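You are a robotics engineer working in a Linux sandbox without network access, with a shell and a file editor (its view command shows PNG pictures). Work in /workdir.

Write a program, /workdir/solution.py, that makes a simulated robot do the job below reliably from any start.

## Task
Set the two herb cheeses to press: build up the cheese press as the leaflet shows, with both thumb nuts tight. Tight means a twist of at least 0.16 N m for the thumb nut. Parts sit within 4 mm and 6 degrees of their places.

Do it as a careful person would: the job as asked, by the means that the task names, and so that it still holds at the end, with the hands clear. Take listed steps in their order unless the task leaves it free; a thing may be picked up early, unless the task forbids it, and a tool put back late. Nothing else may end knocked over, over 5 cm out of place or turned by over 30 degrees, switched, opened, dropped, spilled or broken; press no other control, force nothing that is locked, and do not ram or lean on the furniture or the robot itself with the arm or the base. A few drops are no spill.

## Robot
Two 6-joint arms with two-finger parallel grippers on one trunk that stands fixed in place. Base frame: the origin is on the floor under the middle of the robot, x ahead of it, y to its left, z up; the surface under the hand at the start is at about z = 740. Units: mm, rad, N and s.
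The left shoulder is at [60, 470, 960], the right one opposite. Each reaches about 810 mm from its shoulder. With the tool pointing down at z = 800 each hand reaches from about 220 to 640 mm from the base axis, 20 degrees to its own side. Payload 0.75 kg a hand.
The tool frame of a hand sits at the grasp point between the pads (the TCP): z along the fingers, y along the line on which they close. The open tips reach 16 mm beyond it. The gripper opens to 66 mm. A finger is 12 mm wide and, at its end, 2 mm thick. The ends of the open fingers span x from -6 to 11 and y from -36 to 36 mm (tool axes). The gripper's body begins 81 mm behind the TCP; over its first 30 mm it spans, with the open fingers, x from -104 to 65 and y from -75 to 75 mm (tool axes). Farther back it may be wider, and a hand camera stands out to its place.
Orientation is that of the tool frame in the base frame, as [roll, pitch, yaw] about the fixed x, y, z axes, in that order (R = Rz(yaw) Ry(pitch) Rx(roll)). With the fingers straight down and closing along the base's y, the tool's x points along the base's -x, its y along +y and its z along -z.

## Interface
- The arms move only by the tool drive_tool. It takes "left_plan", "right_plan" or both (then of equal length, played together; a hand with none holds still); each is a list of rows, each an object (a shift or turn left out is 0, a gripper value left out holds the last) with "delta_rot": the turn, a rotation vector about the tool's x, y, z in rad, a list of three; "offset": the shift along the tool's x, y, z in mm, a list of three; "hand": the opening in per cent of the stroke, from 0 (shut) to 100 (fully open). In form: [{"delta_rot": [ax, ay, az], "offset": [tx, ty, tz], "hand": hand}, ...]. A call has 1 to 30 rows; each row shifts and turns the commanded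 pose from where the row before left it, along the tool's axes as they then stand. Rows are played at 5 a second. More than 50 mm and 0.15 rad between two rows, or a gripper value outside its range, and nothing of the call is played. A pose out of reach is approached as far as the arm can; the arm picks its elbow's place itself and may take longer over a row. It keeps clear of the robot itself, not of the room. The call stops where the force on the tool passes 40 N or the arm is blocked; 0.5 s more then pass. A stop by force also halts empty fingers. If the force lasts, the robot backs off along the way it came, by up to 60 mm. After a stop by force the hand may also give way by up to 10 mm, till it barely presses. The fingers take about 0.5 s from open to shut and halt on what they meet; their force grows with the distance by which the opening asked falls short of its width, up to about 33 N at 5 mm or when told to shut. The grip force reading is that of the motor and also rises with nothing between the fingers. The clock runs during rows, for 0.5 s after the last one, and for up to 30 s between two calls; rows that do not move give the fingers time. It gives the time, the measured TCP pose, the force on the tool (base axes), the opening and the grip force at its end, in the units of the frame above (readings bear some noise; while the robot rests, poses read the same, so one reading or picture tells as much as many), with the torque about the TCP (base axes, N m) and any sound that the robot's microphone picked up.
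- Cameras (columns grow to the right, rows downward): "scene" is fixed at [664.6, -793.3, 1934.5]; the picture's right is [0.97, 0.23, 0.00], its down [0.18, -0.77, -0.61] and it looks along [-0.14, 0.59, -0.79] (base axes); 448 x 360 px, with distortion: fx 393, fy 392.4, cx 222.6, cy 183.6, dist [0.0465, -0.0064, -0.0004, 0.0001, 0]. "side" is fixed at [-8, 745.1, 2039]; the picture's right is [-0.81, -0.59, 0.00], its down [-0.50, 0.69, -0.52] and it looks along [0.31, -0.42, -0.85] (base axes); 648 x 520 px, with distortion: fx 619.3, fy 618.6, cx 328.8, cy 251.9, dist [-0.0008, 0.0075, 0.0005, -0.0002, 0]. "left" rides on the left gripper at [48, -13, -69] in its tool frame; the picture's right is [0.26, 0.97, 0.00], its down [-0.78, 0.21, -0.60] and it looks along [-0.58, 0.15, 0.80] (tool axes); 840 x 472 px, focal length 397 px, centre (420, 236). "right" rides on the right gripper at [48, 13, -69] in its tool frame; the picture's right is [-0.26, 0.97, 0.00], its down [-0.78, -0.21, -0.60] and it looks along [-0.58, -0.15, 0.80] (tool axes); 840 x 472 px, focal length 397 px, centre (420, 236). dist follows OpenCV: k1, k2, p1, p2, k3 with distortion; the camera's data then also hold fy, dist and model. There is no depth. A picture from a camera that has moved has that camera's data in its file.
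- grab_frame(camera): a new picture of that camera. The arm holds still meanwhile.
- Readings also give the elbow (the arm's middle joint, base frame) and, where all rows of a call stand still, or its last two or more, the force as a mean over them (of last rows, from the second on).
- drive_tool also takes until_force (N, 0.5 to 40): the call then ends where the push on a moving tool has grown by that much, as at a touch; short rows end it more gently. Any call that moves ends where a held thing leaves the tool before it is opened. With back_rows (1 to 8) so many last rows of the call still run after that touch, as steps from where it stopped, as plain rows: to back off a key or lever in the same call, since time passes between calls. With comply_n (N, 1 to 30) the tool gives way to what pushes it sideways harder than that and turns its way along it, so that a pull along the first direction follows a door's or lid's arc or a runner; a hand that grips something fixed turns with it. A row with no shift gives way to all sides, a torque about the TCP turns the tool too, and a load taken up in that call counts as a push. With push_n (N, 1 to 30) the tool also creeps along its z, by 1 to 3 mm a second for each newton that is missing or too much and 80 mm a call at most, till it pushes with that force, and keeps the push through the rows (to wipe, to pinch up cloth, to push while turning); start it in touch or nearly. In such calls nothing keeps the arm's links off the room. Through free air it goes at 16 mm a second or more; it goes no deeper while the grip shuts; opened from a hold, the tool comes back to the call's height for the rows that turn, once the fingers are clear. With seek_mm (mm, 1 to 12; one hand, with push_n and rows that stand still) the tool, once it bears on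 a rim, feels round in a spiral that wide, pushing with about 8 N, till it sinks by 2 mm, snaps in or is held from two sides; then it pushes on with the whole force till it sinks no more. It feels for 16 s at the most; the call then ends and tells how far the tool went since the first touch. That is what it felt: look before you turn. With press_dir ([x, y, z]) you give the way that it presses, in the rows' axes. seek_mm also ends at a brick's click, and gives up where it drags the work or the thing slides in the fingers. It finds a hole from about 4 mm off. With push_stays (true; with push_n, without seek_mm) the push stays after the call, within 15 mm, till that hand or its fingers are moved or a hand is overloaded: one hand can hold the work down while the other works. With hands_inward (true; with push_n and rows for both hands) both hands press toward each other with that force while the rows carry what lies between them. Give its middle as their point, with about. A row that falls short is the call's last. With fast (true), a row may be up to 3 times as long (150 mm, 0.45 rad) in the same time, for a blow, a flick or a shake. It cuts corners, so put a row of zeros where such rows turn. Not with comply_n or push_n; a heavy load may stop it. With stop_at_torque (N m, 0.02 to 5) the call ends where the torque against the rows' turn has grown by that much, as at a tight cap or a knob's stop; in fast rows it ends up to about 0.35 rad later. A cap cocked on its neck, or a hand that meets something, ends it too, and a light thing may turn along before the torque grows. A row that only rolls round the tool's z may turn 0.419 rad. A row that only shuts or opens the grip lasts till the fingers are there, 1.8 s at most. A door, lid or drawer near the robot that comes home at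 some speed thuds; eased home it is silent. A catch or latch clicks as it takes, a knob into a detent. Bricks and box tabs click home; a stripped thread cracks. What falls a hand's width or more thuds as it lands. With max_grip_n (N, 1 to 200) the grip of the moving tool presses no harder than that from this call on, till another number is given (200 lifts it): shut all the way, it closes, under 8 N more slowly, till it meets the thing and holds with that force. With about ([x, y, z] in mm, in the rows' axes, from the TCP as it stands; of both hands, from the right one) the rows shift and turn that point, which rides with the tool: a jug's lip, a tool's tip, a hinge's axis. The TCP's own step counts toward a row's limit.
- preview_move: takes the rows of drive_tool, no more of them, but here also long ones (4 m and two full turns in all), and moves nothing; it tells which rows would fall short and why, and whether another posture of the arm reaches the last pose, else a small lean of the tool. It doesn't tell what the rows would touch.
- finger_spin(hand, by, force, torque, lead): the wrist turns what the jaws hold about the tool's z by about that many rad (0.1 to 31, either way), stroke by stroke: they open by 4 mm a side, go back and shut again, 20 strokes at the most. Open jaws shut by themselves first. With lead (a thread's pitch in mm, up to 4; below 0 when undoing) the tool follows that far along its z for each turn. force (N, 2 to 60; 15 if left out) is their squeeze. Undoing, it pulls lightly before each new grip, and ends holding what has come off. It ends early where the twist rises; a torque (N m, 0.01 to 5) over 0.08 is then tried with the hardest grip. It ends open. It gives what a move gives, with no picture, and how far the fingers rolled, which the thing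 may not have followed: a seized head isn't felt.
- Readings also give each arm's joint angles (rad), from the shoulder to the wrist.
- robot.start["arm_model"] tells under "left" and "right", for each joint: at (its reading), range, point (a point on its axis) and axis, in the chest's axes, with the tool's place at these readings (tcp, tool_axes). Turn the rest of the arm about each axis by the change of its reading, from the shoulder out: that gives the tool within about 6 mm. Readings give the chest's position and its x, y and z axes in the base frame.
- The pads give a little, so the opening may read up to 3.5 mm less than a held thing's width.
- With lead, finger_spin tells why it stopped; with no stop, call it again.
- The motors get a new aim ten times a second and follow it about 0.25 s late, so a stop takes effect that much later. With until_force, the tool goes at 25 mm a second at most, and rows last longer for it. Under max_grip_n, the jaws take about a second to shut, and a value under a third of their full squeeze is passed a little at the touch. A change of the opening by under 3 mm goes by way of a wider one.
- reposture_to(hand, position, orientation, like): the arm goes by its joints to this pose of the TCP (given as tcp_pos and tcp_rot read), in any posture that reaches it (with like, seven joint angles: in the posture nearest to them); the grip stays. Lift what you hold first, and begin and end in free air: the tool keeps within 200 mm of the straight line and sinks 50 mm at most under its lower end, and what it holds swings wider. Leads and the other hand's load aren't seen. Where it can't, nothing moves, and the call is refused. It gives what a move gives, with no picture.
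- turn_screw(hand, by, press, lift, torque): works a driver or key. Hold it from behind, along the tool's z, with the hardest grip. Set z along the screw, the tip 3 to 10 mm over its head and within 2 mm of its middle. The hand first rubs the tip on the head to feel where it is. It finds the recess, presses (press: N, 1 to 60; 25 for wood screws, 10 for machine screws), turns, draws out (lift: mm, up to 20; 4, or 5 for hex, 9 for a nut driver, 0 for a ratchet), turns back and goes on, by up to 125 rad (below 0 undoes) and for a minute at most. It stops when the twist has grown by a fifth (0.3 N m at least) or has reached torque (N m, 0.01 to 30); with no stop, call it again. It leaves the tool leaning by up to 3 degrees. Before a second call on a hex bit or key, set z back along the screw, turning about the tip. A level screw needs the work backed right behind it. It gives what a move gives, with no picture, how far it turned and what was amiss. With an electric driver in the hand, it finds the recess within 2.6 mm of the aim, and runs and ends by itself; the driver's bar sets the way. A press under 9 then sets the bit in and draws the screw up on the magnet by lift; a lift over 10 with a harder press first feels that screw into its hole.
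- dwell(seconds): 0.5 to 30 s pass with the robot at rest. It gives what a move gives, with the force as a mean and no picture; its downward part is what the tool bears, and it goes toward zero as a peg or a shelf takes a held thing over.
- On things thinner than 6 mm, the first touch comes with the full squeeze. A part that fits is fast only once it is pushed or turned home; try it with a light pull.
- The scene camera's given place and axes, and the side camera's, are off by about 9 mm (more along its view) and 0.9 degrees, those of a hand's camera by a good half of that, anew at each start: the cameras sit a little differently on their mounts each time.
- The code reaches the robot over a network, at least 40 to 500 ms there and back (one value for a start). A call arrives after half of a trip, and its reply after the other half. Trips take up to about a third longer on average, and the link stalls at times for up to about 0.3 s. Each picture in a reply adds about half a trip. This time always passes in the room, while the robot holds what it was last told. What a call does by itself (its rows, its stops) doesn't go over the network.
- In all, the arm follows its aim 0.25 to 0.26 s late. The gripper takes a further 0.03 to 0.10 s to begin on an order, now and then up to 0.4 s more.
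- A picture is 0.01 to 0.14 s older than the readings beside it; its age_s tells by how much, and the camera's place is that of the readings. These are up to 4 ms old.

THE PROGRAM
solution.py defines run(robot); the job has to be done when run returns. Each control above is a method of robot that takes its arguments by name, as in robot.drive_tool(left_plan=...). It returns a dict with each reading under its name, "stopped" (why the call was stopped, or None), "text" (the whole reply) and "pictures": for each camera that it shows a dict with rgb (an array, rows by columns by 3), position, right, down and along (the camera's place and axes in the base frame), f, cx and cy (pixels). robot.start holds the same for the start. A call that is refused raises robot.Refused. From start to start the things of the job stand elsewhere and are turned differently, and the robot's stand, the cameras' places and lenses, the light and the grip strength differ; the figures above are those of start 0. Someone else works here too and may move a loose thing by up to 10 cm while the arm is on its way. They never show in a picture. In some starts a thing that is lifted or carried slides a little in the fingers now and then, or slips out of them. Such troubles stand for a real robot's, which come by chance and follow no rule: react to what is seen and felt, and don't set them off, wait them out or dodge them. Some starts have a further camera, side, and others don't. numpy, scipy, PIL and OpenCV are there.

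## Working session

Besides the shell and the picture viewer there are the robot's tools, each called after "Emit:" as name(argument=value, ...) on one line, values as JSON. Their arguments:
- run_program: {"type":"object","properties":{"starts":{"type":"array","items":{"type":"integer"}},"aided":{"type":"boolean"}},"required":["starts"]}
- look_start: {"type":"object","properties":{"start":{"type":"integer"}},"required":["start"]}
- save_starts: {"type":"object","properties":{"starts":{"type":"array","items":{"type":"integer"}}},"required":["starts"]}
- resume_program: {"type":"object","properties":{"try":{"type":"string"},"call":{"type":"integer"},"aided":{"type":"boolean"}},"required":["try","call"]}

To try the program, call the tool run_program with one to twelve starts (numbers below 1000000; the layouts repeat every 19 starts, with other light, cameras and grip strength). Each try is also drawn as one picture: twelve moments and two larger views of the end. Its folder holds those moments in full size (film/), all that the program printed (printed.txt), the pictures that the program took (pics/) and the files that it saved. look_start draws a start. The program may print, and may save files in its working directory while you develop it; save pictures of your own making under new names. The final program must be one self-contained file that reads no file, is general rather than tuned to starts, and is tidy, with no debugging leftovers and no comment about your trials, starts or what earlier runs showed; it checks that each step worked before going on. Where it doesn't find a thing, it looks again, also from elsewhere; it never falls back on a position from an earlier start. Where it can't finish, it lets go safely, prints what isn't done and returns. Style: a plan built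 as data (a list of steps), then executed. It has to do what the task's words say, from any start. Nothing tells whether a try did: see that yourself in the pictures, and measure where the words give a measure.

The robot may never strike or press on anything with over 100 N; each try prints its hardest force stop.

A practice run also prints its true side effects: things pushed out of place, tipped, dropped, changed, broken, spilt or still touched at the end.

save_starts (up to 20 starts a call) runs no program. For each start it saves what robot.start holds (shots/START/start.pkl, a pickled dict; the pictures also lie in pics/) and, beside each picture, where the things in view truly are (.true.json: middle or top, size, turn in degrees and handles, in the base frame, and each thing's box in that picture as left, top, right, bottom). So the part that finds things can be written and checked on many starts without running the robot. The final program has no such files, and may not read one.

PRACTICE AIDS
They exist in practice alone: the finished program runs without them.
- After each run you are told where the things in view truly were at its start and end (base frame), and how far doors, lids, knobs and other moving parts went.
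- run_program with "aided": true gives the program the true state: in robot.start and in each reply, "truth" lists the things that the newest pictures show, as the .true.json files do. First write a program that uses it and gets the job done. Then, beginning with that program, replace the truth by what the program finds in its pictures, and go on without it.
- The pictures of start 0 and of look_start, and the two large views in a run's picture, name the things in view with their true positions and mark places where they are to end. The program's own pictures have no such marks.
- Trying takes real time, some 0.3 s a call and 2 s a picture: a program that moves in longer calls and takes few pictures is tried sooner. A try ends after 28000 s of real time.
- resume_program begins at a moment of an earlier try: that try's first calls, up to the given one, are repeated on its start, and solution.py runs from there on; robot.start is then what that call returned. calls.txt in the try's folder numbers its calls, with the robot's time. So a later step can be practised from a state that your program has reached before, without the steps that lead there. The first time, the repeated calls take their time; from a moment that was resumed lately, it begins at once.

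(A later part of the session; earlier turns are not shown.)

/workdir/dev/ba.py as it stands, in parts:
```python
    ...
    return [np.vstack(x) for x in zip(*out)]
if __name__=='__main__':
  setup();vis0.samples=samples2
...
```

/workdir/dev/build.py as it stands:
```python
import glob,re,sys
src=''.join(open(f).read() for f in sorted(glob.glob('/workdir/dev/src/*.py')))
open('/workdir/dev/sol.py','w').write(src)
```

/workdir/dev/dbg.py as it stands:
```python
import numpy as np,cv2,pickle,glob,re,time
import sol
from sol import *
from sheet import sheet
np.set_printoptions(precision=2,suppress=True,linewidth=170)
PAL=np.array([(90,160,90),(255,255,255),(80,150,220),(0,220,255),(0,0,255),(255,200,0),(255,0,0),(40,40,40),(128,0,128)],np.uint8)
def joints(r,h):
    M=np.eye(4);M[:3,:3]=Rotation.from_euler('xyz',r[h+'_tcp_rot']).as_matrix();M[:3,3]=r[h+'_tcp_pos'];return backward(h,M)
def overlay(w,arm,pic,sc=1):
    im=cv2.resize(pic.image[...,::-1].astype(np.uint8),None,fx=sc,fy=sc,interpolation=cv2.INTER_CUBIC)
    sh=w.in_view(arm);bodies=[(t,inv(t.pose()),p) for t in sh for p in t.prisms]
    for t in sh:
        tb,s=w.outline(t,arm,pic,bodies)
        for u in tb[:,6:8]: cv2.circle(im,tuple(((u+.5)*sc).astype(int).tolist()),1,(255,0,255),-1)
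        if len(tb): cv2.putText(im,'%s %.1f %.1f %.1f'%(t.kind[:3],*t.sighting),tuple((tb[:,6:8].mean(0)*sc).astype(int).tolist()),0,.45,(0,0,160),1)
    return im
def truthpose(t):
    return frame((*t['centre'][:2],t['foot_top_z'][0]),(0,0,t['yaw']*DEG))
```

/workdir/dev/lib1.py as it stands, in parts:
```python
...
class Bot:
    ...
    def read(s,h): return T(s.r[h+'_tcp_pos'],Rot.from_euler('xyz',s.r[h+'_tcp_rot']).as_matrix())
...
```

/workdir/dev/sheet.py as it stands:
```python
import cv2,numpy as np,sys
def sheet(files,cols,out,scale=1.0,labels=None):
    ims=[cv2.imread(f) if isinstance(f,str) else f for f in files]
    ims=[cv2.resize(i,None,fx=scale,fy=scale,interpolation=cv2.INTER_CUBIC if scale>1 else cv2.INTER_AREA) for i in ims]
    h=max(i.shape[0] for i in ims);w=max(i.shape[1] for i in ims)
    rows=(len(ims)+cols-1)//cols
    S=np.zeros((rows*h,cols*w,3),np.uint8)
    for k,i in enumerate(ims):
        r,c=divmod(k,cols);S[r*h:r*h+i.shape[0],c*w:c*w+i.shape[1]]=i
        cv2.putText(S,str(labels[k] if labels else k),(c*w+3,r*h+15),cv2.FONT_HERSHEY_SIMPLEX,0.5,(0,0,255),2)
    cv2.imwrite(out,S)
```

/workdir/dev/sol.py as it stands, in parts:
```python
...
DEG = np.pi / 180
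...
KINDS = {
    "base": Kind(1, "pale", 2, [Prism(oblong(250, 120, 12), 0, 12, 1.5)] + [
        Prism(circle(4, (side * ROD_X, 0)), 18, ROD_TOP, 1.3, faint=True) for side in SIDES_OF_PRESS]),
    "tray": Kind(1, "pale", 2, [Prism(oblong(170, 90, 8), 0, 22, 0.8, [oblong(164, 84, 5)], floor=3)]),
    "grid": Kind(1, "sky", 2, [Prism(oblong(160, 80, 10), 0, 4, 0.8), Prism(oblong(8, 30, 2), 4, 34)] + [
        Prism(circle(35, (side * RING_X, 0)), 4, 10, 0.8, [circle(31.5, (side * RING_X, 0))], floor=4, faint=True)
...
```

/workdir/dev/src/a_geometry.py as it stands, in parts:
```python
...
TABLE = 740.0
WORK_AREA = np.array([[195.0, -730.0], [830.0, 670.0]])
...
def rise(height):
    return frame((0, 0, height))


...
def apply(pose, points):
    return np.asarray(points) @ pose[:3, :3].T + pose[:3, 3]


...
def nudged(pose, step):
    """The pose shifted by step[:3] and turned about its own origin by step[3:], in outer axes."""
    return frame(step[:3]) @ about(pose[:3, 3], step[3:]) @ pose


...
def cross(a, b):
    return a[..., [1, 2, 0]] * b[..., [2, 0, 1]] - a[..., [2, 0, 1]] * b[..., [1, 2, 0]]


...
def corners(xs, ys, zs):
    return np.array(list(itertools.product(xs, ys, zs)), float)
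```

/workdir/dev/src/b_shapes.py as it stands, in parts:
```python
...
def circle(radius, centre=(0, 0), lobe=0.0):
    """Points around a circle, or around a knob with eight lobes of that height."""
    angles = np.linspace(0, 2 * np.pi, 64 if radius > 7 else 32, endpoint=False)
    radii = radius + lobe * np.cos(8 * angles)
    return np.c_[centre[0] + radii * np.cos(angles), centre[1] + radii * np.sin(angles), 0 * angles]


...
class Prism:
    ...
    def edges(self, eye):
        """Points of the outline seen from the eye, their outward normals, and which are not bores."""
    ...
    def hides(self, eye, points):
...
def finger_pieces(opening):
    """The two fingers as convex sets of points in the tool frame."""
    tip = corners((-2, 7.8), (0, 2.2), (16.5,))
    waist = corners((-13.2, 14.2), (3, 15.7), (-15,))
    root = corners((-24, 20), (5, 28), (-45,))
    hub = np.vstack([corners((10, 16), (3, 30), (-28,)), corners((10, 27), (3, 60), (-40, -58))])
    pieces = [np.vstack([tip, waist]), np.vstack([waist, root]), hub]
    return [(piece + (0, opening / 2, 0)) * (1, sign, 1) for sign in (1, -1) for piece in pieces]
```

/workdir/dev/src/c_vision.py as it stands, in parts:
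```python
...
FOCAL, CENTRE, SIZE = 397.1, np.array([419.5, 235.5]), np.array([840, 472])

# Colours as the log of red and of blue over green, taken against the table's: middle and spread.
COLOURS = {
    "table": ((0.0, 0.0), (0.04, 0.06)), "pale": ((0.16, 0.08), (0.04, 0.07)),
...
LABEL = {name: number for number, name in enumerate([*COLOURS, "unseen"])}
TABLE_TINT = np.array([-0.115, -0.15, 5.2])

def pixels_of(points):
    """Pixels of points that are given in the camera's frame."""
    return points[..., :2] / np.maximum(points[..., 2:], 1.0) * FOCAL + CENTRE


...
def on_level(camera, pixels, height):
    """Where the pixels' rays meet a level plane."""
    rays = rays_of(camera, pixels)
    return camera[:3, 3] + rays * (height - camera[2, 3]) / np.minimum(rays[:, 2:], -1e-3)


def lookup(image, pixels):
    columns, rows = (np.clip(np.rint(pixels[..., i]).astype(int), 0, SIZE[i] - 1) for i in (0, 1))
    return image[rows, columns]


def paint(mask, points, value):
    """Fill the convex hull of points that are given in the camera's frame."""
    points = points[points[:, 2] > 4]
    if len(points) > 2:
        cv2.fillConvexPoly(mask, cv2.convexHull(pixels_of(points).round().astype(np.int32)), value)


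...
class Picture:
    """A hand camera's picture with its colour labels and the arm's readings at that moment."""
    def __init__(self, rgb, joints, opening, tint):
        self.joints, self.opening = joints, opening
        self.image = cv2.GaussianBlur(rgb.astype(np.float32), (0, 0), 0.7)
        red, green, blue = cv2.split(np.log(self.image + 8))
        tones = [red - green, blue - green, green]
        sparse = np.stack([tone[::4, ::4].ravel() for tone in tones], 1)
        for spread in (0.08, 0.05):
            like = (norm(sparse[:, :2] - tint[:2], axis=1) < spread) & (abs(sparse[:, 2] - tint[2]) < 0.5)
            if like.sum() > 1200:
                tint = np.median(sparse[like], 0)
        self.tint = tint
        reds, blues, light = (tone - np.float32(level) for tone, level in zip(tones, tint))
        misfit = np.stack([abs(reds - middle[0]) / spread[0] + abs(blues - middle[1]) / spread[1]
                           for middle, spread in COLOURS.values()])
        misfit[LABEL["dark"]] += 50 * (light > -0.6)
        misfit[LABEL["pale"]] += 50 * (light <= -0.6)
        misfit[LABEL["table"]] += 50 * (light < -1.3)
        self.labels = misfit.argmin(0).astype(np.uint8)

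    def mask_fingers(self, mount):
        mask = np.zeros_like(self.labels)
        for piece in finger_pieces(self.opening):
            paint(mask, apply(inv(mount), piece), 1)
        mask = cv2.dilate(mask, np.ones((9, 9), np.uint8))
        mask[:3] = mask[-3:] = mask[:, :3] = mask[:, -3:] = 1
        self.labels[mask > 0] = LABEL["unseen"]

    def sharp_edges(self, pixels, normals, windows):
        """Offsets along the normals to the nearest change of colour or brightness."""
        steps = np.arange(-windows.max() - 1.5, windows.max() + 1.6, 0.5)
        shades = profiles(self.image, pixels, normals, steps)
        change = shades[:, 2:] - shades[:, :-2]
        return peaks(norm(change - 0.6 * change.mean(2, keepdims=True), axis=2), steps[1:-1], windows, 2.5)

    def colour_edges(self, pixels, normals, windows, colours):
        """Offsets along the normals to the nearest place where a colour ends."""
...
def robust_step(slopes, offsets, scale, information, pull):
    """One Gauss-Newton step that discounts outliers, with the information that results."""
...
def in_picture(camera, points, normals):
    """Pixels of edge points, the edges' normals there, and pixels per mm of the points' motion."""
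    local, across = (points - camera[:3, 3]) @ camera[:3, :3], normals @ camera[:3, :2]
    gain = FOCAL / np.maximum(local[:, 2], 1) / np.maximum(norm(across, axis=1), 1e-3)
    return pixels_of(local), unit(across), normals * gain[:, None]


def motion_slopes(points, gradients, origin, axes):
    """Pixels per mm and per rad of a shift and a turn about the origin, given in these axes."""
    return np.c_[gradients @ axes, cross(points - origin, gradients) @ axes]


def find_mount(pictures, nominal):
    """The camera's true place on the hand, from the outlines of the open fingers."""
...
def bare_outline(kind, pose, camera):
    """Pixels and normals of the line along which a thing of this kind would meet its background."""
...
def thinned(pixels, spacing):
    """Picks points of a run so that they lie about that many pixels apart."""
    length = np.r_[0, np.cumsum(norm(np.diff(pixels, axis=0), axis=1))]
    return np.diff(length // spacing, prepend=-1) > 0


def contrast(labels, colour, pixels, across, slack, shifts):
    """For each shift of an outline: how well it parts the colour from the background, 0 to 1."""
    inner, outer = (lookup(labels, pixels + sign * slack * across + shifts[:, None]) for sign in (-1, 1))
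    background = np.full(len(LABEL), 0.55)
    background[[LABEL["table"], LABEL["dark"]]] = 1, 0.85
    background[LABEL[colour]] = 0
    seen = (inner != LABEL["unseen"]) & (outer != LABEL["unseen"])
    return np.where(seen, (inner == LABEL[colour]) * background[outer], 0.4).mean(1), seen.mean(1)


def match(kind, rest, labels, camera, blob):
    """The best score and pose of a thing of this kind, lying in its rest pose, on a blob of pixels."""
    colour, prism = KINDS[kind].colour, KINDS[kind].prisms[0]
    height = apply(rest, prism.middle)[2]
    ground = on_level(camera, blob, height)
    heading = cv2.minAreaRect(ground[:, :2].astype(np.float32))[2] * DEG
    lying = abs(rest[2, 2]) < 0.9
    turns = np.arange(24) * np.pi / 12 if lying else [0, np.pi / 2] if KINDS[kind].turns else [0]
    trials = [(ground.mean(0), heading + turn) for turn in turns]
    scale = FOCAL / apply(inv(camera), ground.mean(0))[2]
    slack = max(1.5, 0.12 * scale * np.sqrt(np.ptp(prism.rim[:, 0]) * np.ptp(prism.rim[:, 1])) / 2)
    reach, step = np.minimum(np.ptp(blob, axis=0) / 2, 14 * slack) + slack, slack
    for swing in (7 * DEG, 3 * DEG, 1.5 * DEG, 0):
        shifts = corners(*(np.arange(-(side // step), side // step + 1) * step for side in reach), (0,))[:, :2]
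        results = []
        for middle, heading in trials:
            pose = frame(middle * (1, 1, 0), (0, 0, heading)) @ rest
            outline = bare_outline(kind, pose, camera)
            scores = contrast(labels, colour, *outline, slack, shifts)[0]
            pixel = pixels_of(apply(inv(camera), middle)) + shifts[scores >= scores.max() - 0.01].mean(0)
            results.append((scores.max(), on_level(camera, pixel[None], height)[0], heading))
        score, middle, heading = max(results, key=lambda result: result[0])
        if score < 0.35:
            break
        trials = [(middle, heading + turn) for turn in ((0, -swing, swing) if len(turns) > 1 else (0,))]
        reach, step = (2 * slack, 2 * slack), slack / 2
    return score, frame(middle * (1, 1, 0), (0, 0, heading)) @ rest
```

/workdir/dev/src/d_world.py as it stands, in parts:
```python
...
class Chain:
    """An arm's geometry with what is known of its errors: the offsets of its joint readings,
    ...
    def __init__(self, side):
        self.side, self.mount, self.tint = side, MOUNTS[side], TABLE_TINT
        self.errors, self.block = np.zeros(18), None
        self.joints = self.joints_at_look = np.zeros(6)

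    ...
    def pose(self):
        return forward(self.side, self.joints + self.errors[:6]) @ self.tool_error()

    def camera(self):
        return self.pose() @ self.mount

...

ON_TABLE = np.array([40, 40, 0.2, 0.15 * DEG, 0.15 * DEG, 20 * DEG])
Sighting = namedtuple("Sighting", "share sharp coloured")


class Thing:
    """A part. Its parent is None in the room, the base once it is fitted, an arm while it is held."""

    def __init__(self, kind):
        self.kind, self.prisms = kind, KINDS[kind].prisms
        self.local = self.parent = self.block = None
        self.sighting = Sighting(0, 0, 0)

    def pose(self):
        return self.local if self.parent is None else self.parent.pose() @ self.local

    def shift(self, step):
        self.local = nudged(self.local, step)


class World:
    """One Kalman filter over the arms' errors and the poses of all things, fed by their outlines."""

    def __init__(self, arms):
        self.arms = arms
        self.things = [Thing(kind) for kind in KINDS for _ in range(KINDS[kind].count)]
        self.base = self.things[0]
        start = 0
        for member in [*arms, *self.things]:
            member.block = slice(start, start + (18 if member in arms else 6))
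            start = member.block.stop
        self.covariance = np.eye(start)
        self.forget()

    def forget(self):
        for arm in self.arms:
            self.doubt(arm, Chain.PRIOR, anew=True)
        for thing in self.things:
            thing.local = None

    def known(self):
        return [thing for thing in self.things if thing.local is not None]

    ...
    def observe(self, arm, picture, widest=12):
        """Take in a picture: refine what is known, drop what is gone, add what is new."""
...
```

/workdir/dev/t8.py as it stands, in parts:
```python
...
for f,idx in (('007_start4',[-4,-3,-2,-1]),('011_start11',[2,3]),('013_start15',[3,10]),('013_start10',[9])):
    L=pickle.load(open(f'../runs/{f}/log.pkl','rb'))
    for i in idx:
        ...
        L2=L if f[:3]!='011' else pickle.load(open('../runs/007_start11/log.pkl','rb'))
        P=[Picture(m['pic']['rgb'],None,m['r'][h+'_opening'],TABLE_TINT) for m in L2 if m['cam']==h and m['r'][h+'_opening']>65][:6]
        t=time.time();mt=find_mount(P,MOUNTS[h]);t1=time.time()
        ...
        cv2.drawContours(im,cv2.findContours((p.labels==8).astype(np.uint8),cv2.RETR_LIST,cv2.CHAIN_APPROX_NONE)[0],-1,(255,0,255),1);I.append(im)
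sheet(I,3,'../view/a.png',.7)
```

View /workdir/view/a.png

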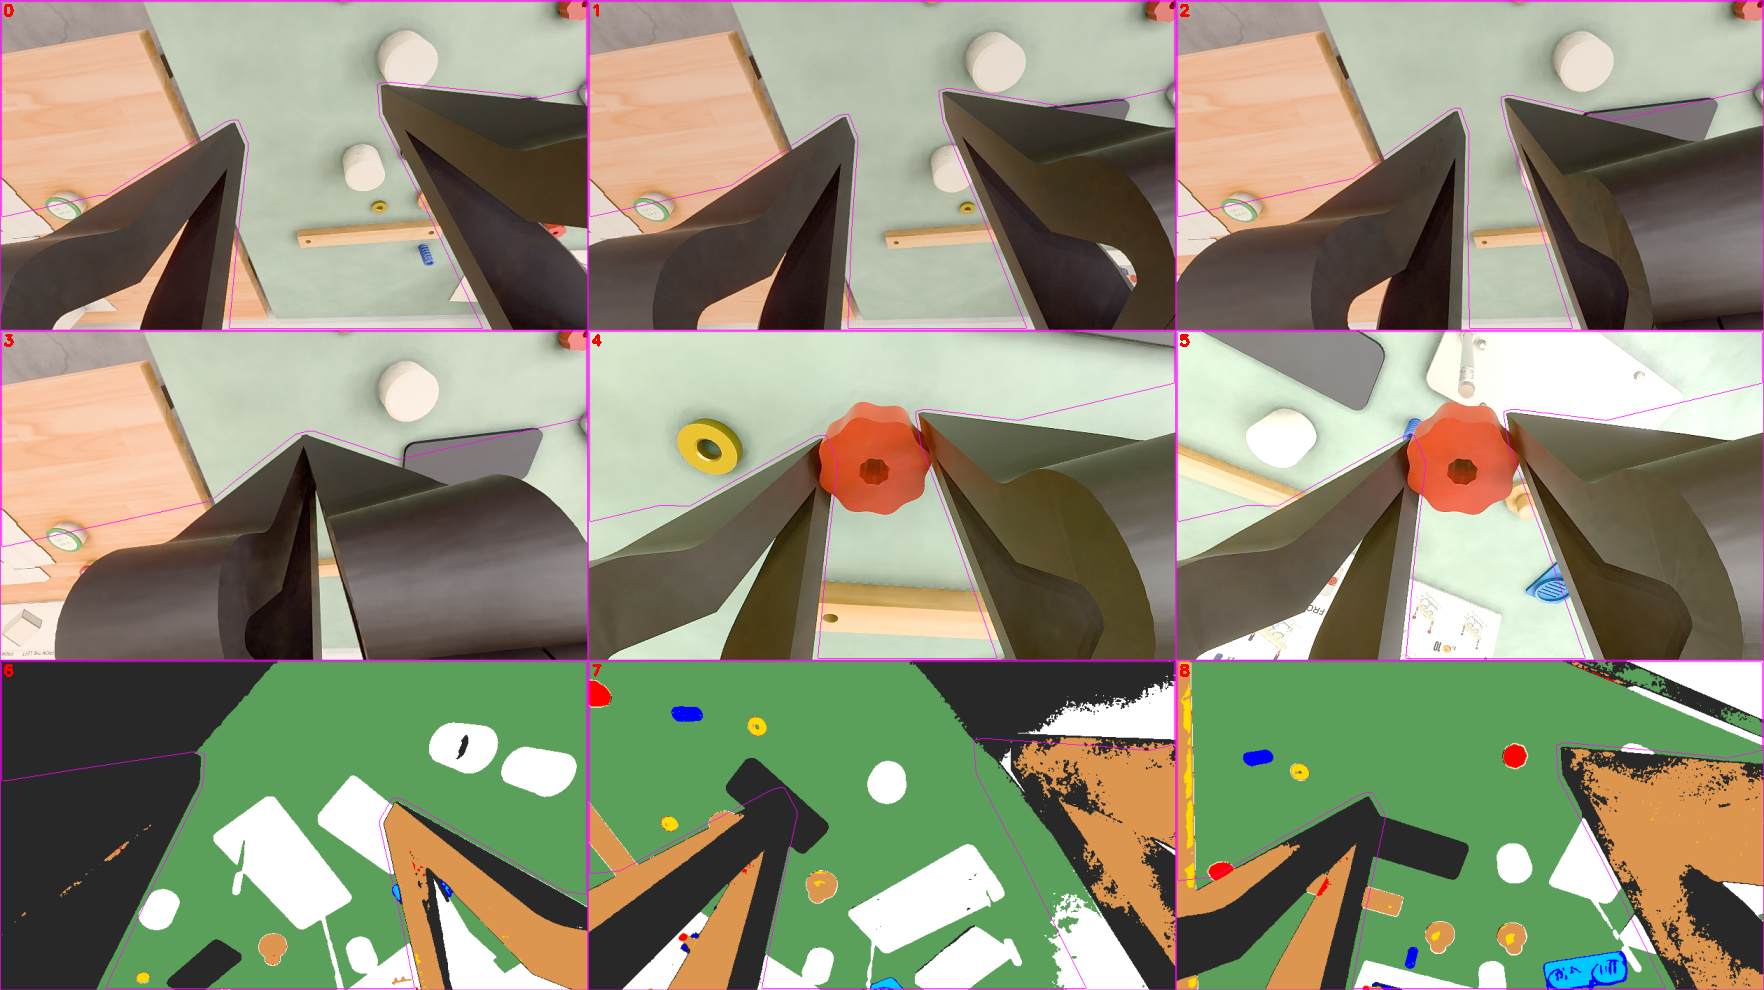

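```bash
cd /workdir/dev; python - <<'E'
import re
p='src/c_vision.py';s=open(p).read()
a=s.index('COLOURS = {');b=s.index('TABLE_TINT')
s=s[:a]+'''SHADES = [  # name, middle, spread, range of the log of brightness
    ("table", (0.0, 0.0), (0.04, 0.06), (-1.3, 9)), ("pale", (0.16, 0.08), (0.04, 0.07), (-0.6, 9)),
    ("dark", (0.15, 0.12), (0.1, 0.1), (-9, -0.6)), ("red", (1.3, -0.15), (0.28, 0.2), (-9, 9)),
    ("tan", (0.41, -0.32), (0.07, 0.16), (-1.4, 9)), ("tan", (0.38, -1.2), (0.1, 0.3), (-1.8, 9)),
    ("blue", (-0.8, 0.62), (0.22, 0.08), (-9, 9)), ("blue", (-0.36, 0.85), (0.16, 0.14), (-9, 9)),
]
LABEL = {name: number for number, name in enumerate(["table", "pale", "dark", "red", "tan", "blue", "unseen"])}
'''+s[b:]
s=s.replace("table's: middle and spread.","table's.")
a=s.index('        misfit = np.stack');b=s.index('    def mask_fingers')
s=s[:a]+'''        misfit = np.stack([abs(reds - middle[0]) / spread[0] + abs(blues - middle[1]) / spread[1]
                           + np.float32(50) * ((light < least) | (light > most))
                           for _, middle, spread, (least, most) in SHADES])
        self.labels = np.array([LABEL[shade[0]] for shade in SHADES], np.uint8)[misfit.argmin(0)]

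'''+s[b:]
open(p,'w').write(s)
p='src/b_shapes.py';s=open(p).read()
s=s.replace('"sky"','"blue"').replace('"wood"','"tan"').replace('"brass"','"tan"').replace('corners((10, 27), (3, 60), (-40, -58))','corners((10, 22), (3, 55), (-40, -58))')
open(p,'w').write(s)
s=open('dbg.py').read()
s=re.sub(r'PAL=.*','PAL=np.array([(90,160,90),(255,255,255),(40,40,40),(0,0,255),(80,150,220),(255,0,0),(128,0,128)],np.uint8)',s);open('dbg.py','w').write(s)
E
cat > t9.py <<'E'
from dbg import *
import sys
def load(d,skip=(0,)):
    L=pickle.load(open(d+'/log.pkl','rb'));arms=[Chain('left'),Chain('right')];V={}
    for a in arms:
        V[a]=[]
        for i,l in enumerate([l for l in L if l['cam']==a.side]):
            if i in skip: continue
            p=Picture(l['pic']['rgb'],joints(l['r'],a.side),l['r'][a.side+'_opening'],a.tint);a.tint=p.tint;V[a].append(p)
        a.mount=find_mount(V[a],a.mount)
        for p in V[a]: p.mask_fingers(a.mount)
    return arms,V,list({(t['name'],*t['centre']):t for l in L for t in l['truth']}.values())
def report(w,TT):
    E=[];out=[]
    for t in TT:
        k=t['name'].split()[-1];c=[x for x in w.known() if x.kind==k];P=truthpose(t)
        e=min([x.pose()[:3,3]-P[:3,3] for x in c],key=norm) if c else np.full(3,999)
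        if norm(e)>20: out.append('MISS %s %s'%(k,t['centre']))
        else:
            E.append(e)
            if abs(e).max()>2.5: out.append('%s %s'%(k,e.round(1)))
    return 'n %d/%d mean %s sd %s %s'%(len(w.known()),len(TT),np.mean(E,0)[:2],np.std(E,0)[:2],out)
def survey(w,arms,V,I=None):
    for a in arms:
        for p in V[a]: w.observe(a,p,26)
        errs=a.errors;w.forget()
    for a in arms:
        for p in V[a]:
            w.observe(a,p,12)
            if I is not None: I.append(overlay(w,a,p))
if __name__=='__main__':
  for s in sys.argv[1:]:
    arms,V,TT=load(f'../runs/013_start{s}');w=World(arms);t=time.time();I=[]
    survey(w,arms,V,I)
    print(s,'%.1fs'%(time.time()-t),report(w,TT))
    for a in arms: print('    ',a.errors[:6]/DEG,a.errors[6:9],a.errors[9:12]/DEG,'sd',np.sqrt(np.diag(w.covariance)[a.block][:6])/DEG)
  sheet(I,3,'../view/a.png',.75)
E
python build.py; OMP_NUM_THREADS=1 python t9.py 0 4
```

```text
0 21.6s n 16/19 mean [3.45 1.34] sd [1.78 0.68] ['base [2.9 1.1 0.2]', 'MISS tray [377.0, 380.0, 751.0]', 'bar [5.1 1.2 0. ]', 'mould [1.8 2.9 0.1]', 'follower [4.9 1.  0. ]', 'spring [ 6.2  1.1 -0. ]', 'cheese [3.8 1.3 0. ]', 'follower [ 3.2  1.8 -0.1]', 'spring [4.7 1.4 0. ]', 'washer [5.  1.1 0. ]', 'nut [ 3.4  1.6 -0. ]', 'nut [4.7 0.1 0. ]', 'MISS lollipop [360.0, 915.0, 780.0]', 'washer [ 3.2  1.  -0. ]', 'slate [ 4.3  0.2 -0.2]', 'MISS tub [510.0, -770.0, 752.0]']
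     [ 0.26  0.06 -0.32  0.04  0.37 -3.04] [0.77 0.52 1.05] [ 0.18  0.08 -0.01] sd [0.09 0.15 0.22 0.06 0.15 0.27]
     [ 1.06 -0.04 -0.07 -2.44 -1.31 -3.35] [-0.11 -0.56  0.17] [ 0.14 -0.11 -0.02] sd [0.09 0.17 0.26 0.06 0.18 0.27]
4 17.9s n 17/16 mean [ 1.45 -2.56] sd [2.14 1.12] ['MISS base [461.0, -50.0, 830.0]', 'tray [ 4.2 -0.9  0. ]', 'grid [ 3.7 -2.1 -0. ]', 'bar [-0.5 -3.7  0. ]', 'mould [ 6.2 -2.2 -0. ]', 'follower [ 1. -3.  0.]', 'spring [ 2.4 -3.3 -0. ]', 'mould [4.6 0.2 0.1]', 'cheese [ 0.  -3.2  0. ]', 'follower [-0.1 -3.4 -0. ]', 'spring [ 0.1 -4.4 -0. ]', 'washer [-0.1 -3.  -0. ]', 'nut [ 1.  -3.3 -0. ]']
     [-1.85  0.44 -0.36  4.38 -1.78 -2.06] [ 0.35 -0.24 -0.06] [-0.29 -0.2  -0.01] sd [0.1  0.2  0.29 0.06 0.19 0.27]
     [ 0.61  0.4  -0.44 -2.64  0.69 -4.52] [-0.19  0.36 -0.44] [ 0.25 -0.17 -0.02] sd [0.09 0.18 0.26 0.05 0.17 0.27]
```

View /workdir/view/a.png

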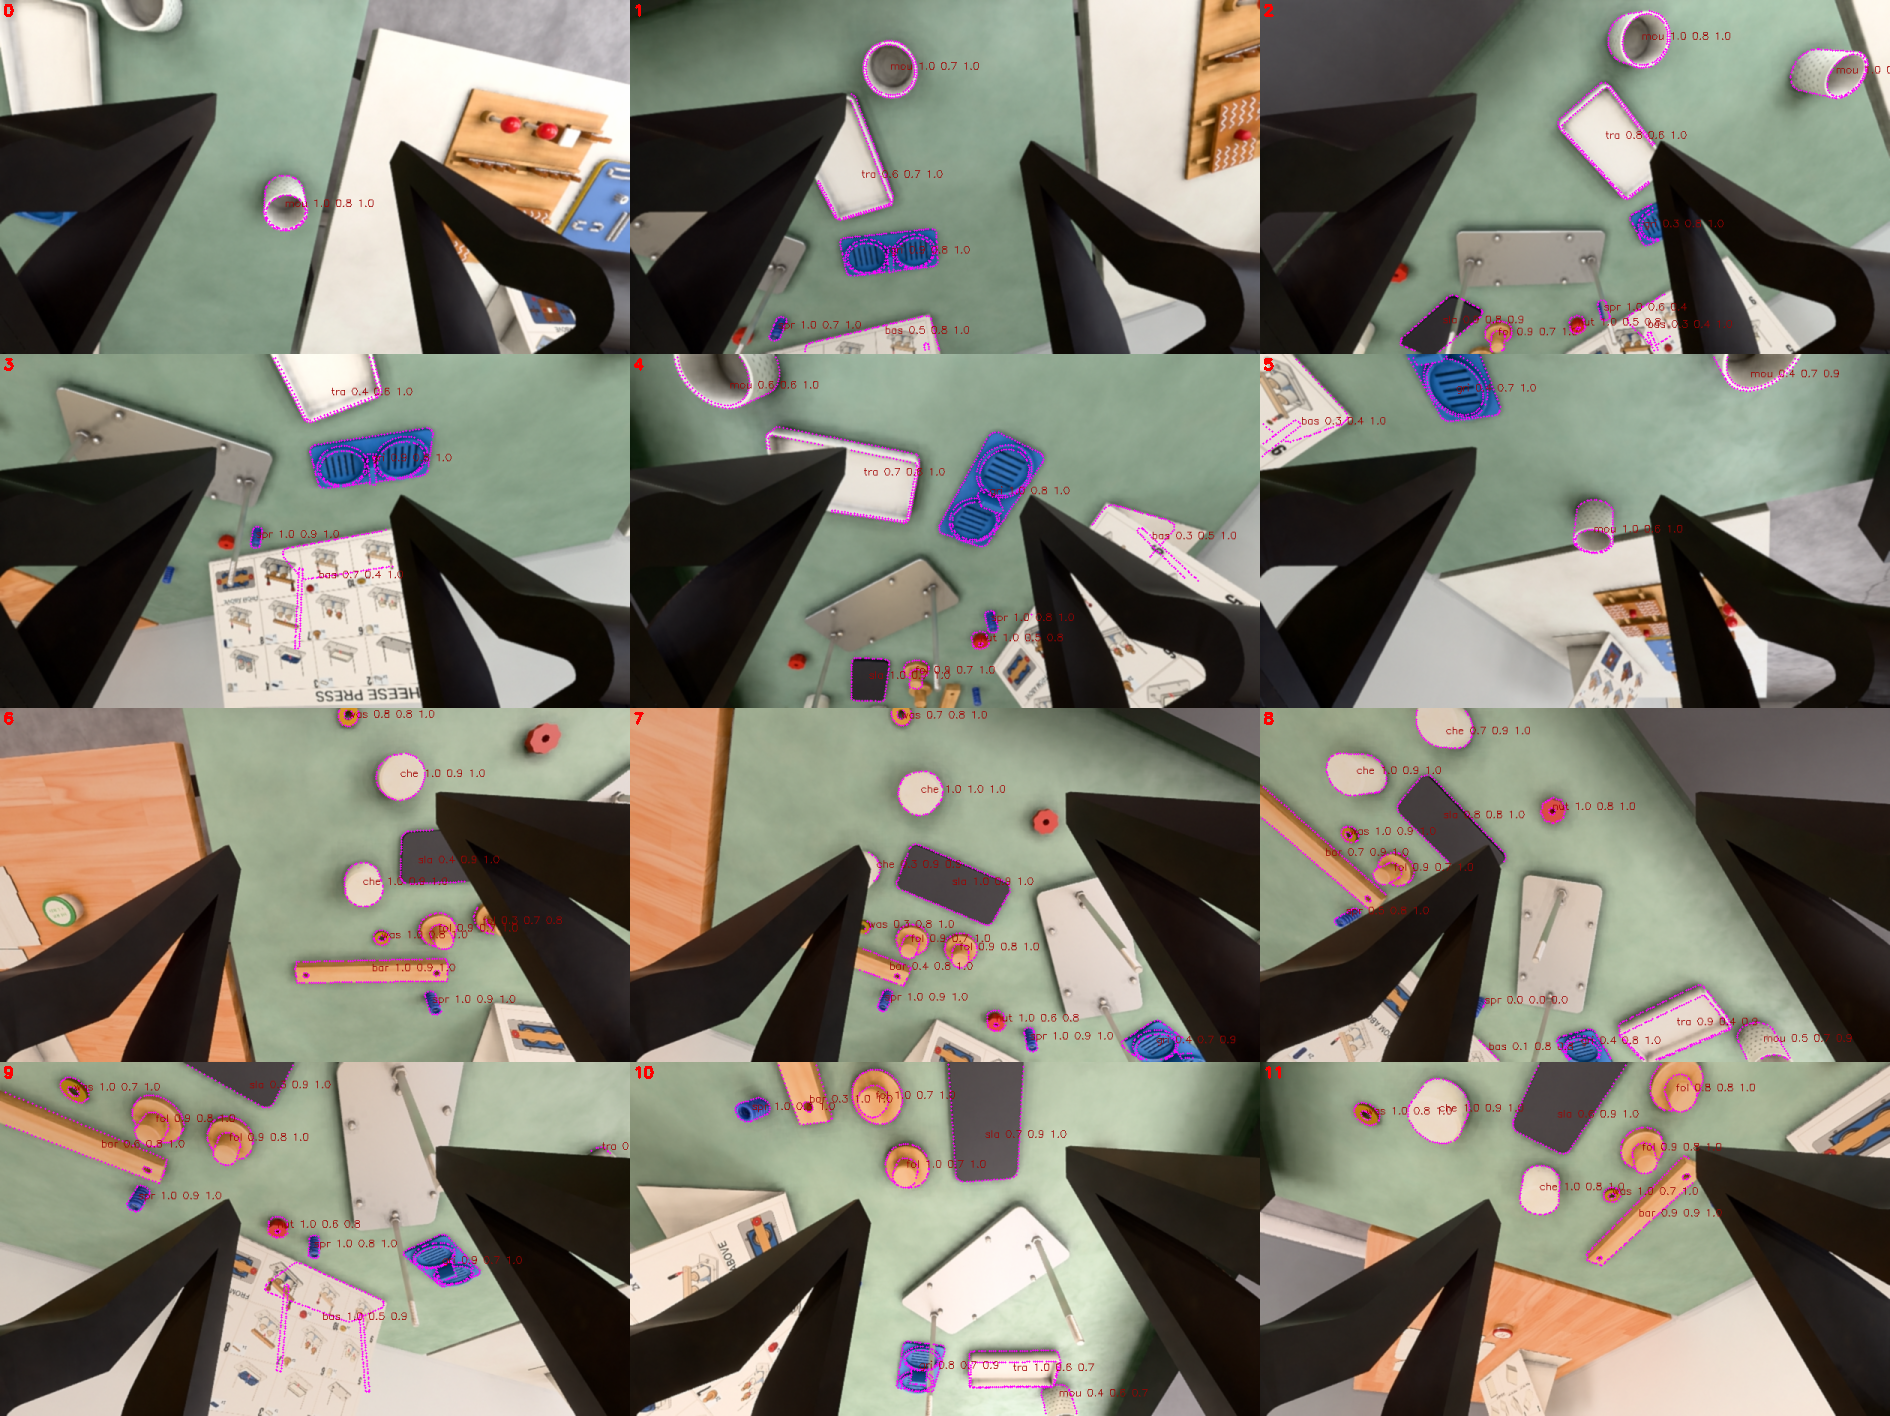

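```bash
cd /workdir/dev; OMP_NUM_THREADS=1 python -m cProfile -s tottime t9.py 0 | head -28 | cut -c1-150
```

```text
0 29.6s n 16/19 mean [3.45 1.34] sd [1.78 0.68] ['base [2.9 1.1 0.2]', 'MISS tray [377.0, 380.0, 751.0]', 'bar [5.1 1.2 0. ]', 'mould [1.8 2.9 0.1]', 
     [ 0.26  0.06 -0.32  0.04  0.37 -3.04] [0.77 0.52 1.05] [ 0.18  0.08 -0.01] sd [0.09 0.15 0.22 0.06 0.15 0.27]
     [ 1.06 -0.04 -0.07 -2.44 -1.31 -3.35] [-0.11 -0.56  0.17] [ 0.14 -0.11 -0.02] sd [0.09 0.17 0.26 0.06 0.18 0.27]
         5270612 function calls (5250637 primitive calls) in 32.128 seconds

   Ordered by: internal time

   ncalls  tottime  percall  cumtime  percall filename:lineno(function)
    80695    2.845    0.000    2.845    0.000 sol.py:64(cross)
   296489    2.273    0.000    2.273    0.000 {method 'reduce' of 'numpy.ufunc' objects}
      288    1.647    0.006    2.309    0.008 sol.py:302(robust_step)
     5194    1.367    0.000    3.389    0.001 sol.py:128(edges)
   111442    1.337    0.000    1.368    0.000 sol.py:46(apply)
     2556    1.297    0.001   14.516    0.006 sol.py:538(outline)
   123143    1.212    0.000    2.394    0.000 _linalg.py:2623(norm)
    21045    1.080    0.000    1.371    0.000 _index_tricks_impl.py:344(__getitem__)
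    49967    1.070    0.000    5.434    0.000 sol.py:149(hides)
    70954    0.982    0.000    0.982    0.000 {Rodrigues}
       42    0.924    0.022   23.719    0.565 sol.py:579(fit)
     3849    0.647    0.000    1.476    0.000 sol.py:373(<genexpr>)
    60373    0.644    0.000    1.832    0.000 sol.py:60(unit)
     7134    0.574    0.000    2.036    0.000 sol.py:420(joint_frames)
     1440    0.570    0.000    0.660    0.000 _linalg.py:382(solve)
    28949    0.495    0.000    0.650    0.000 _methods.py:98(_clip)
     9370    0.478    0.000    1.653    0.000 sol.py:230(lookup)
     3017    0.427    0.000    0.678    0.000 sol.py:247(peaks)
     9701    0.426    0.000    0.688    0.000 _linalg.py:557(inv)
    70954    0.425    0.000    2.000    0.000 sol.py:27(frame)
```

```bash
cd /workdir/dev; python - <<'E'
p='src/a_geometry.py';s=open(p).read()
s=s.replace('''    return a[..., [1, 2, 0]] * b[..., [2, 0, 1]] - a[..., [2, 0, 1]] * b[..., [1, 2, 0]]
''','''    product = np.empty(np.broadcast_shapes(a.shape, b.shape))
    for i, j, k in ((0, 1, 2), (1, 2, 0), (2, 0, 1)):
        product[..., i] = a[..., j] * b[..., k] - a[..., k] * b[..., j]
    return product
''');open(p,'w').write(s)
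p='src/c_vision.py';s=open(p).read()
a=s.index('def contrast');b=s.index('def match')
s=s[:a]+'''def contrast(labels, colour, pixels, across, slack):
    """For each point of an outline: how well it parts the colour from a background, 0 to 1."""
    inner, outer = (lookup(labels, pixels + sign * slack * across) for sign in (-1, 1))
    background = np.full(len(LABEL), 0.55)
    background[[LABEL["table"], LABEL["dark"]]] = 1, 0.85
    background[LABEL[colour]] = 0
    seen = (inner != LABEL["unseen"]) & (outer != LABEL["unseen"])
    return np.where(seen, (inner == LABEL[colour]) * background[outer], 0.35)


'''+s[b:]
s=s.replace('''            outline = bare_outline(kind, pose, camera)
            scores = contrast(labels, colour, *outline, slack, shifts)[0]
''','''            pixels, across = bare_outline(kind, pose, camera)
            scores = contrast(labels, colour, pixels + shifts[:, None], across, slack).mean(1)
''')
open(p,'w').write(s)
p='src/d_world.py';s=open(p).read()
s=s.replace("self.errors, self.block = np.zeros(18), None","self.errors = np.zeros(18)")
a=s.index('ON_TABLE =')
s=s[:a]+'''ON_TABLE = np.array([40, 40, 0.2, 0.15 * DEG, 0.15 * DEG, 20 * DEG])

# The share of a thing's outline that was in view, and the shares of that part which lay on an
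# edge, had the thing's colour inside, and had another colour outside as well.
Sighting = namedtuple("Sighting", "share sharp coloured distinct")
UNSEEN = Sighting(0, 0, 0, 0)
FAINT, BORE, OUTER = range(3)


class Thing:
    """A part. Its parent is None in the room, the base once it is fitted, an arm while it is held."""

    def __init__(self, kind):
        self.kind, self.prisms = kind, KINDS[kind].prisms
        self.local = self.parent = None
        self.sighting, self.evidence = UNSEEN, 0.0

    def pose(self):
        return self.local if self.parent is None else self.parent.pose() @ self.local

    def shift(self, step):
        self.local = nudged(self.local, step)


class World:
    """One Kalman filter over the arms' errors and the poses of all things, fed by their outlines."""

    def __init__(self, arms):
        self.arms, self.things = arms, []
        self.covariance = None
        self.forget()

    def forget(self):
        self.things = []
        self.covariance = np.diag(np.tile(Chain.PRIOR ** 2, len(self.arms)))

    def block(self, member):
        if member in self.arms:
            return slice(18 * self.arms.index(member), 18 * self.arms.index(member) + 18)
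        start = 18 * len(self.arms) + 6 * self.things.index(member)
        return slice(start, start + 6)

    def drop(self, thing):
        block = self.block(thing)
        self.covariance = np.delete(np.delete(self.covariance, block, 0), block, 1)
        self.things.remove(thing)

    def put(self, thing, pose, spread, parent=None, pivot=None):
        """Enter a thing at a pose, in place of what was known of it."""
        if thing in self.things:
            self.drop(thing)
        thing.parent, thing.local = parent, pose if parent is None else inv(parent.pose()) @ pose
        self.things.append(thing)
        self.covariance = np.pad(self.covariance, (0, 6))
        self.doubt(thing, spread, pivot)

    def doubt(self, thing, spread, pivot=None):
        """Add uncertainty to a thing's pose, in its parent's axes; turns are about the pivot."""
        root = np.diag(np.array(spread, float))
        if pivot is not None:
            root[:3, 3:] = cross(root[3:, 3:], thing.local[:3, 3] - pivot).T
        self.covariance[self.block(thing), self.block(thing)] += root @ root.T

    def loose(self, kind):
        """The things of a kind that stand about, the best attested first."""
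        return sorted((thing for thing in self.things if thing.kind == kind and thing.parent is None),
                      key=lambda thing: -thing.evidence)

    def in_view(self, camera):
        shown = []
        for thing in self.things:
            local = apply(inv(camera) @ thing.pose(), np.vstack([prism.vertices[::4] for prism in thing.prisms]))
            inside = (abs(pixels_of(local) - CENTRE) < SIZE / 2).all(1) & (local[:, 2] > 10)
            if inside.any() and local[inside, 2].min() < 750:
                shown.append(thing)
        return shown

    def outlines(self, camera, picture):
        """For each thing in view: its visible edge points and normals in its own frame, their roles,
        and the share of its outline that they make up."""
        shown, eye = self.in_view(camera), camera[:3, 3]
        bodies = [(index, thing.pose(), prism) for index, thing in enumerate(shown) for prism in thing.prisms]
        pieces = []
        for number, (index, pose, prism) in enumerate(bodies):
            points, normals, outer = prism.edges(apply(inv(pose), eye))
            placed = apply(pose, points)
            pixels = pixels_of((placed - eye) @ camera[:3, :3])
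            roles = np.where(prism.faint, FAINT, np.where(outer, OUTER, BORE))
            pieces.append(np.c_[points, normals, placed, roles, np.tile((index, number), (len(points), 1)),
                                lookup(picture.labels, pixels) != LABEL["unseen"]][thinned(pixels, 3.5)])
        if not pieces:
            return {}
        table = np.vstack(pieces)
        placed, roles, owners, numbers, visible = table[:, 6:9], *table[:, 9:12].T, table[:, 12] > 0
        for number, (_, pose, prism) in enumerate(bodies):
            tested = visible & (numbers != number)
            visible[tested] = ~prism.hides(apply(inv(pose), eye), apply(inv(pose), placed[tested]))
        outlines = {}
        for index, thing in enumerate(shown):
            own = visible & (owners == index)
            if (own & (roles > FAINT)).sum() > 5 or own.sum() > 20:
                share = visible[(owners == index) & (roles > FAINT)].mean()
                outlines[thing] = table[own, :3], table[own, 3:6], roles[own], share
        return outlines

    def measure(self, arm, picture, outlines, window):
        """How far the picture's edges lie from the outlines, and how that changes with the state."""
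        owners = np.repeat(np.arange(len(outlines)), [len(outline[2]) for outline in outlines.values()])
        poses = np.array([thing.pose() for thing in outlines])[owners]
        points, normals, roles = (np.concatenate(column) for column in list(zip(*outlines.values()))[:3])
        points = np.einsum("nij,nj->ni", poses[:, :3, :3], points) + poses[:, :3, 3]
        pixels, across, gradients = in_picture(arm.camera(), points, np.einsum("nij,nj->ni", poses[:, :3, :3], normals))
        slopes = np.zeros((len(points), len(self.covariance)))
        slopes[:, self.block(arm)] = arm.slopes(points, gradients)
        for index, member in enumerate(outlines):
            own = owners == index
            while isinstance(member, Thing):
                axes = np.eye(3) if member.parent is None else member.parent.pose()[:3, :3]
                slopes[own, self.block(member)] = motion_slopes(points[own], gradients[own], member.pose()[:3, 3], axes)
                member = member.parent
            if member is arm:
                slopes[own, self.block(arm)] = 0
        windows = np.clip(3 * np.sqrt(((slopes @ self.covariance) * slopes).sum(1)) + 1, 2, window)
        offsets, found = picture.sharp_edges(pixels, across, np.minimum(windows, 6))
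        colours, wide = np.array([LABEL[KINDS[thing.kind].colour] for thing in outlines])[owners], windows > 6
        if wide.any():
            offsets[wide], found[wide] = picture.colour_edges(pixels[wide], across[wide], windows[wide], colours[wide])
            found &= ~wide | (roles == OUTER)
        inside, outside = (lookup(picture.labels, pixels + step * across) == colours for step in (-2.5, 2.5))
        for index, (thing, outline) in enumerate(outlines.items()):
            solid, outer = (owners == index) & (roles > FAINT), (owners == index) & (roles == OUTER)
            thing.sighting = UNSEEN if not outer.any() else Sighting(
                outline[3], (found & (abs(offsets) < 1.3))[solid].mean(), inside[outer].mean(),
                (inside & ~outside)[outer].mean())
        return slopes[found], offsets[found]

    def fit(self, arm, picture, widest):
        """Move the estimate till the outlines lie on the picture's edges."""
        total = information = inv(self.covariance)
        moved = np.zeros(len(self.covariance))
        for thing in self.things:
            thing.sighting = UNSEEN
        for windows in ([size for size in (36, 26, 18) if size <= widest], (12, 8, 5), (3, 2, 2)):
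            outlines = self.outlines(arm.camera(), picture) if windows else {}
            for window in windows if outlines else ():
                step, total = robust_step(*self.measure(arm, picture, outlines, window), max(window / 4, 0.6),
                                          information, -information @ moved)
                moved += step
                for member in self.arms + self.things:
                    member.shift(step[self.block(member)])
        covariance = inv(total)
        self.covariance = (covariance + covariance.T) / 2

    def snapshot(self):
        return self.covariance.copy(), [arm.errors for arm in self.arms], {thing: thing.local for thing in self.things}

    def restore(self, snapshot):
        self.covariance, self.things = snapshot[0].copy(), list(snapshot[2])
        for arm, errors in zip(self.arms, snapshot[1]):
            arm.errors = errors
        for thing, local in snapshot[2].items():
            thing.local = local

    def unexplained(self, camera, picture):
        """The labels without the known things, and the pixels of the work area that are clear of these."""
        covered, area = np.zeros_like(picture.labels), np.zeros_like(picture.labels)
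        for thing in self.in_view(camera):
            for prism in thing.prisms:
                paint(covered, apply(inv(camera) @ thing.pose(), prism.vertices), 1)
        spots = apply(inv(camera), corners(*(np.linspace(*span, 30) for span in WORK_AREA.T), (TABLE + 10,)))
        paint(area, spots[spots[:, 2] > 30], 1)
        labels = np.where(covered > 0, np.uint8(LABEL["unseen"]), picture.labels)
        return labels, (area > 0) & (cv2.dilate(covered, np.ones((7, 7), np.uint8)) == 0)

    def discover(self, camera, picture):
        """Kinds and poses of the things in the picture that are not accounted for."""
        labels, free = self.unexplained(camera, picture)
        finds = []
        for colour in sorted({kind.colour for kind in KINDS.values()}):
            mask = ((labels == LABEL[colour]) & free).astype(np.uint8)
            mask = cv2.morphologyEx(mask, cv2.MORPH_CLOSE, np.ones((3, 3), np.uint8))
            mask = cv2.morphologyEx(mask, cv2.MORPH_OPEN, np.ones((5, 5), np.uint8))
            for contour in cv2.findContours(mask, cv2.RETR_EXTERNAL, cv2.CHAIN_APPROX_NONE)[0]:
                blob = contour[:, 0].astype(float)
                ground = on_level(camera, blob, TABLE + 10)
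                if len(blob) < 20 or norm(ground.mean(0) - camera[:3, 3]) > 750:
                    continue
                area = cv2.contourArea(ground[:, :2].astype(np.float32))
                matches = [(*match(kind, rise(TABLE), labels, camera, blob), kind) for kind in KINDS
                           if KINDS[kind].colour == colour
                           and 0.35 < area / np.prod(np.ptp(KINDS[kind].prisms[0].rim[:, :2], axis=0)) < 9]
                if matches:
                    finds.append(max(matches, key=lambda found: found[0]))
        return [(kind, pose) for score, pose, kind in finds if score > 0.72]

    def observe(self, arm, picture, widest=12):
        """Take in a picture: refine what is known, drop what is gone, add what is new."""
        arm.joints = picture.joints
        kept = min(0.9, np.exp(-norm(arm.joints - arm.joints_at_look) / 0.4))
        remainder = np.arange(len(self.covariance))[self.block(arm)][12:]
        self.covariance[remainder] *= kept
        self.covariance[:, remainder] *= kept
        self.covariance[remainder, remainder] += (1 - kept ** 2) * Chain.PRIOR[12:] ** 2
        arm.errors, arm.joints_at_look = arm.errors * np.r_[np.ones(12), np.full(6, kept)], arm.joints
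        before = self.snapshot()
        self.fit(arm, picture, widest)
        gone = [thing for thing in self.things if thing.parent is None and thing.sighting.share > 0.5
                and min(thing.sighting.sharp, thing.sighting.coloured) < 0.35]
        for thing in gone:
            self.drop(thing)
        new = self.discover(arm.camera(), picture)
        if gone or new:
            self.restore(before)
            for thing in gone:
                self.drop(thing)
            for kind, pose in new:
                self.put(Thing(kind), pose, ON_TABLE)
            self.fit(arm, picture, widest)
        for thing in self.things:
            thing.evidence += thing.sighting.share * (thing.sighting.sharp + thing.sighting.distinct - 1)
'''
open(p,'w').write(s)
s=open('dbg.py').read()
a=s.index('    sh=w.in_view');b=s.index('    return im')
s=s[:a]+'''    cam=arm.camera()
    for t,o in w.outlines(cam,pic).items():
        U=pixels_of(apply(inv(cam)@t.pose(),o[0]))
        for u in U: cv2.circle(im,tuple(((u+.5)*sc).astype(int).tolist()),1,(255,0,255),-1)
        cv2.putText(im,'%s %.1f %.1f %.1f %.1f'%(t.kind[:3],*t.sighting),tuple((U.mean(0)*sc).astype(int).tolist()),0,.45,(0,0,160),1)
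'''+s[b:];open('dbg.py','w').write(s)
s=open('t9.py').read()
a=s.index('def report');b=s.index('def survey')
s=s[:a]+'''def report(w,TT):
    E=[];out=[];used=set()
    for t in TT:
        k=t['name'].split()[-1];P=truthpose(t)
        if k not in KINDS: continue
        c=min(w.loose(k),key=lambda x:norm(x.pose()[:3,3]-P[:3,3]),default=None)
        e=c.pose()[:3,3]-P[:3,3] if c else np.full(3,999)
        if norm(e)>20: out.append('MISS %s %s'%(k,t['centre']))
        else: E.append(e);used.add(c)
    out+=['EXTRA %s %s %.1f'%(t.kind,t.pose()[:2,3].round(),t.evidence) for t in w.things if t not in used]
    return 'mean %s sd %s minev %.1f %s'%(np.mean(E,0)[:2],np.std(E,0)[:2],min(t.evidence for t in used),out)
'''+s[b:]
s=s.replace("    for a in arms: print('    '","    pickle.dump((w,arms,V,TT),open(f'/tmp/w{s}.pkl','wb'))\n    for a in []: print('    '").replace('[a.block]','[w.block(a)]');open('t9.py','w').write(s)
E
python build.py; export OMP_NUM_THREADS=1; python t9.py 0 3 4 7 10 > /tmp/o1 & python t9.py 12 14 15 16 17; wait; cat /tmp/o1
```

```text
12 12.4s mean [ 2.17 -6.64] sd [3.61 2.08] minev 0.5 ['EXTRA slate [ 451. -297.] 4.5']
14 11.9s mean [2.96 6.64] sd [3.22 1.81] minev 0.3 ['MISS nut [639.0, -106.0, 749.0]', 'EXTRA slate [ 454. -284.] 3.3']
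15 9.6s mean [1.66 0.47] sd [0.59 0.65] minev 0.2 ['EXTRA slate [ 452. -239.] 4.8']
16 7.8s mean [-0.73  1.77] sd [1.99 0.9 ] minev 1.0 ['EXTRA slate [ 450. -289.] 3.4']
17 7.3s mean [-6.08  1.57] sd [1.04 2.55] minev 0.1 ['EXTRA slate [ 515. -160.] 4.7']
0 10.7s mean [2.63 2.29] sd [1.91 0.58] minev 1.3 ['MISS tray [377.0, 380.0, 751.0]', 'MISS nut [285.0, -253.0, 749.0]']
3 10.3s mean [3.35 6.91] sd [ 9.81 11.69] minev 0.2 ['MISS base [437.0, -115.0, 830.0]', 'MISS tray [383.0, 125.0, 751.0]', 'MISS grid [588.0, 87.0, 757.0]', 'MISS bar [280.0, -536.0, 748.0]', 'MISS mould [383.0, 353.0, 770.0]', 'MISS follower [558.0, -367.0, 760.0]', 'MISS spring [725.0, -494.0, 758.0]', 'MISS washer [647.0, -613.0, 743.0]', 'MISS mould [583.0, 311.0, 770.0]', 'MISS follower [542.0, -674.0, 760.0]', 'MISS spring [603.0, -576.0, 758.0]', 'MISS nut [282.0, -265.0, 749.0]', 'EXTRA grid [568.  63.] 0.1', 'EXTRA tray [ 456. -130.] -0.2', 'EXTRA spring [ 617. -559.] 0.8', 'EXTRA spring [ 739. -474.] 0.9', 'EXTRA slate [ 465. -355.] 0.7', 'EXTRA washer [ 663. -596.] 0.9', 'EXTRA follower [ 557. -660.] 0.5', 'EXTRA follower [ 565. -348.] 0.4']
4 11.5s mean [ 3.22 -1.6 ] sd [2.29 2.24] minev 0.9 ['EXTRA slate [ 452. -293.] 3.0']
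7 11.3s mean [-8.05 -2.38] sd [3.98 2.11] minev 0.1 ['MISS base [516.0, -60.0, 830.0]', 'MISS cheese [431.0, -323.0, 771.0]', 'MISS nut [344.0, -496.0, 749.0]', 'EXTRA slate [ 438. -295.] 3.3']
10 8.1s mean [4.63 8.57] sd [4.39 2.28] minev 0.6 ['MISS base [363.0, -53.0, 830.0]', 'MISS tray [506.0, 149.0, 751.0]', 'MISS mould [377.0, 174.0, 770.0]', 'MISS nut [651.0, -645.0, 749.0]', 'MISS nut [307.0, -249.0, 749.0]', 'EXTRA slate [ 506. -329.] 1.1', 'EXTRA tray [406. -50.] -0.3']
```

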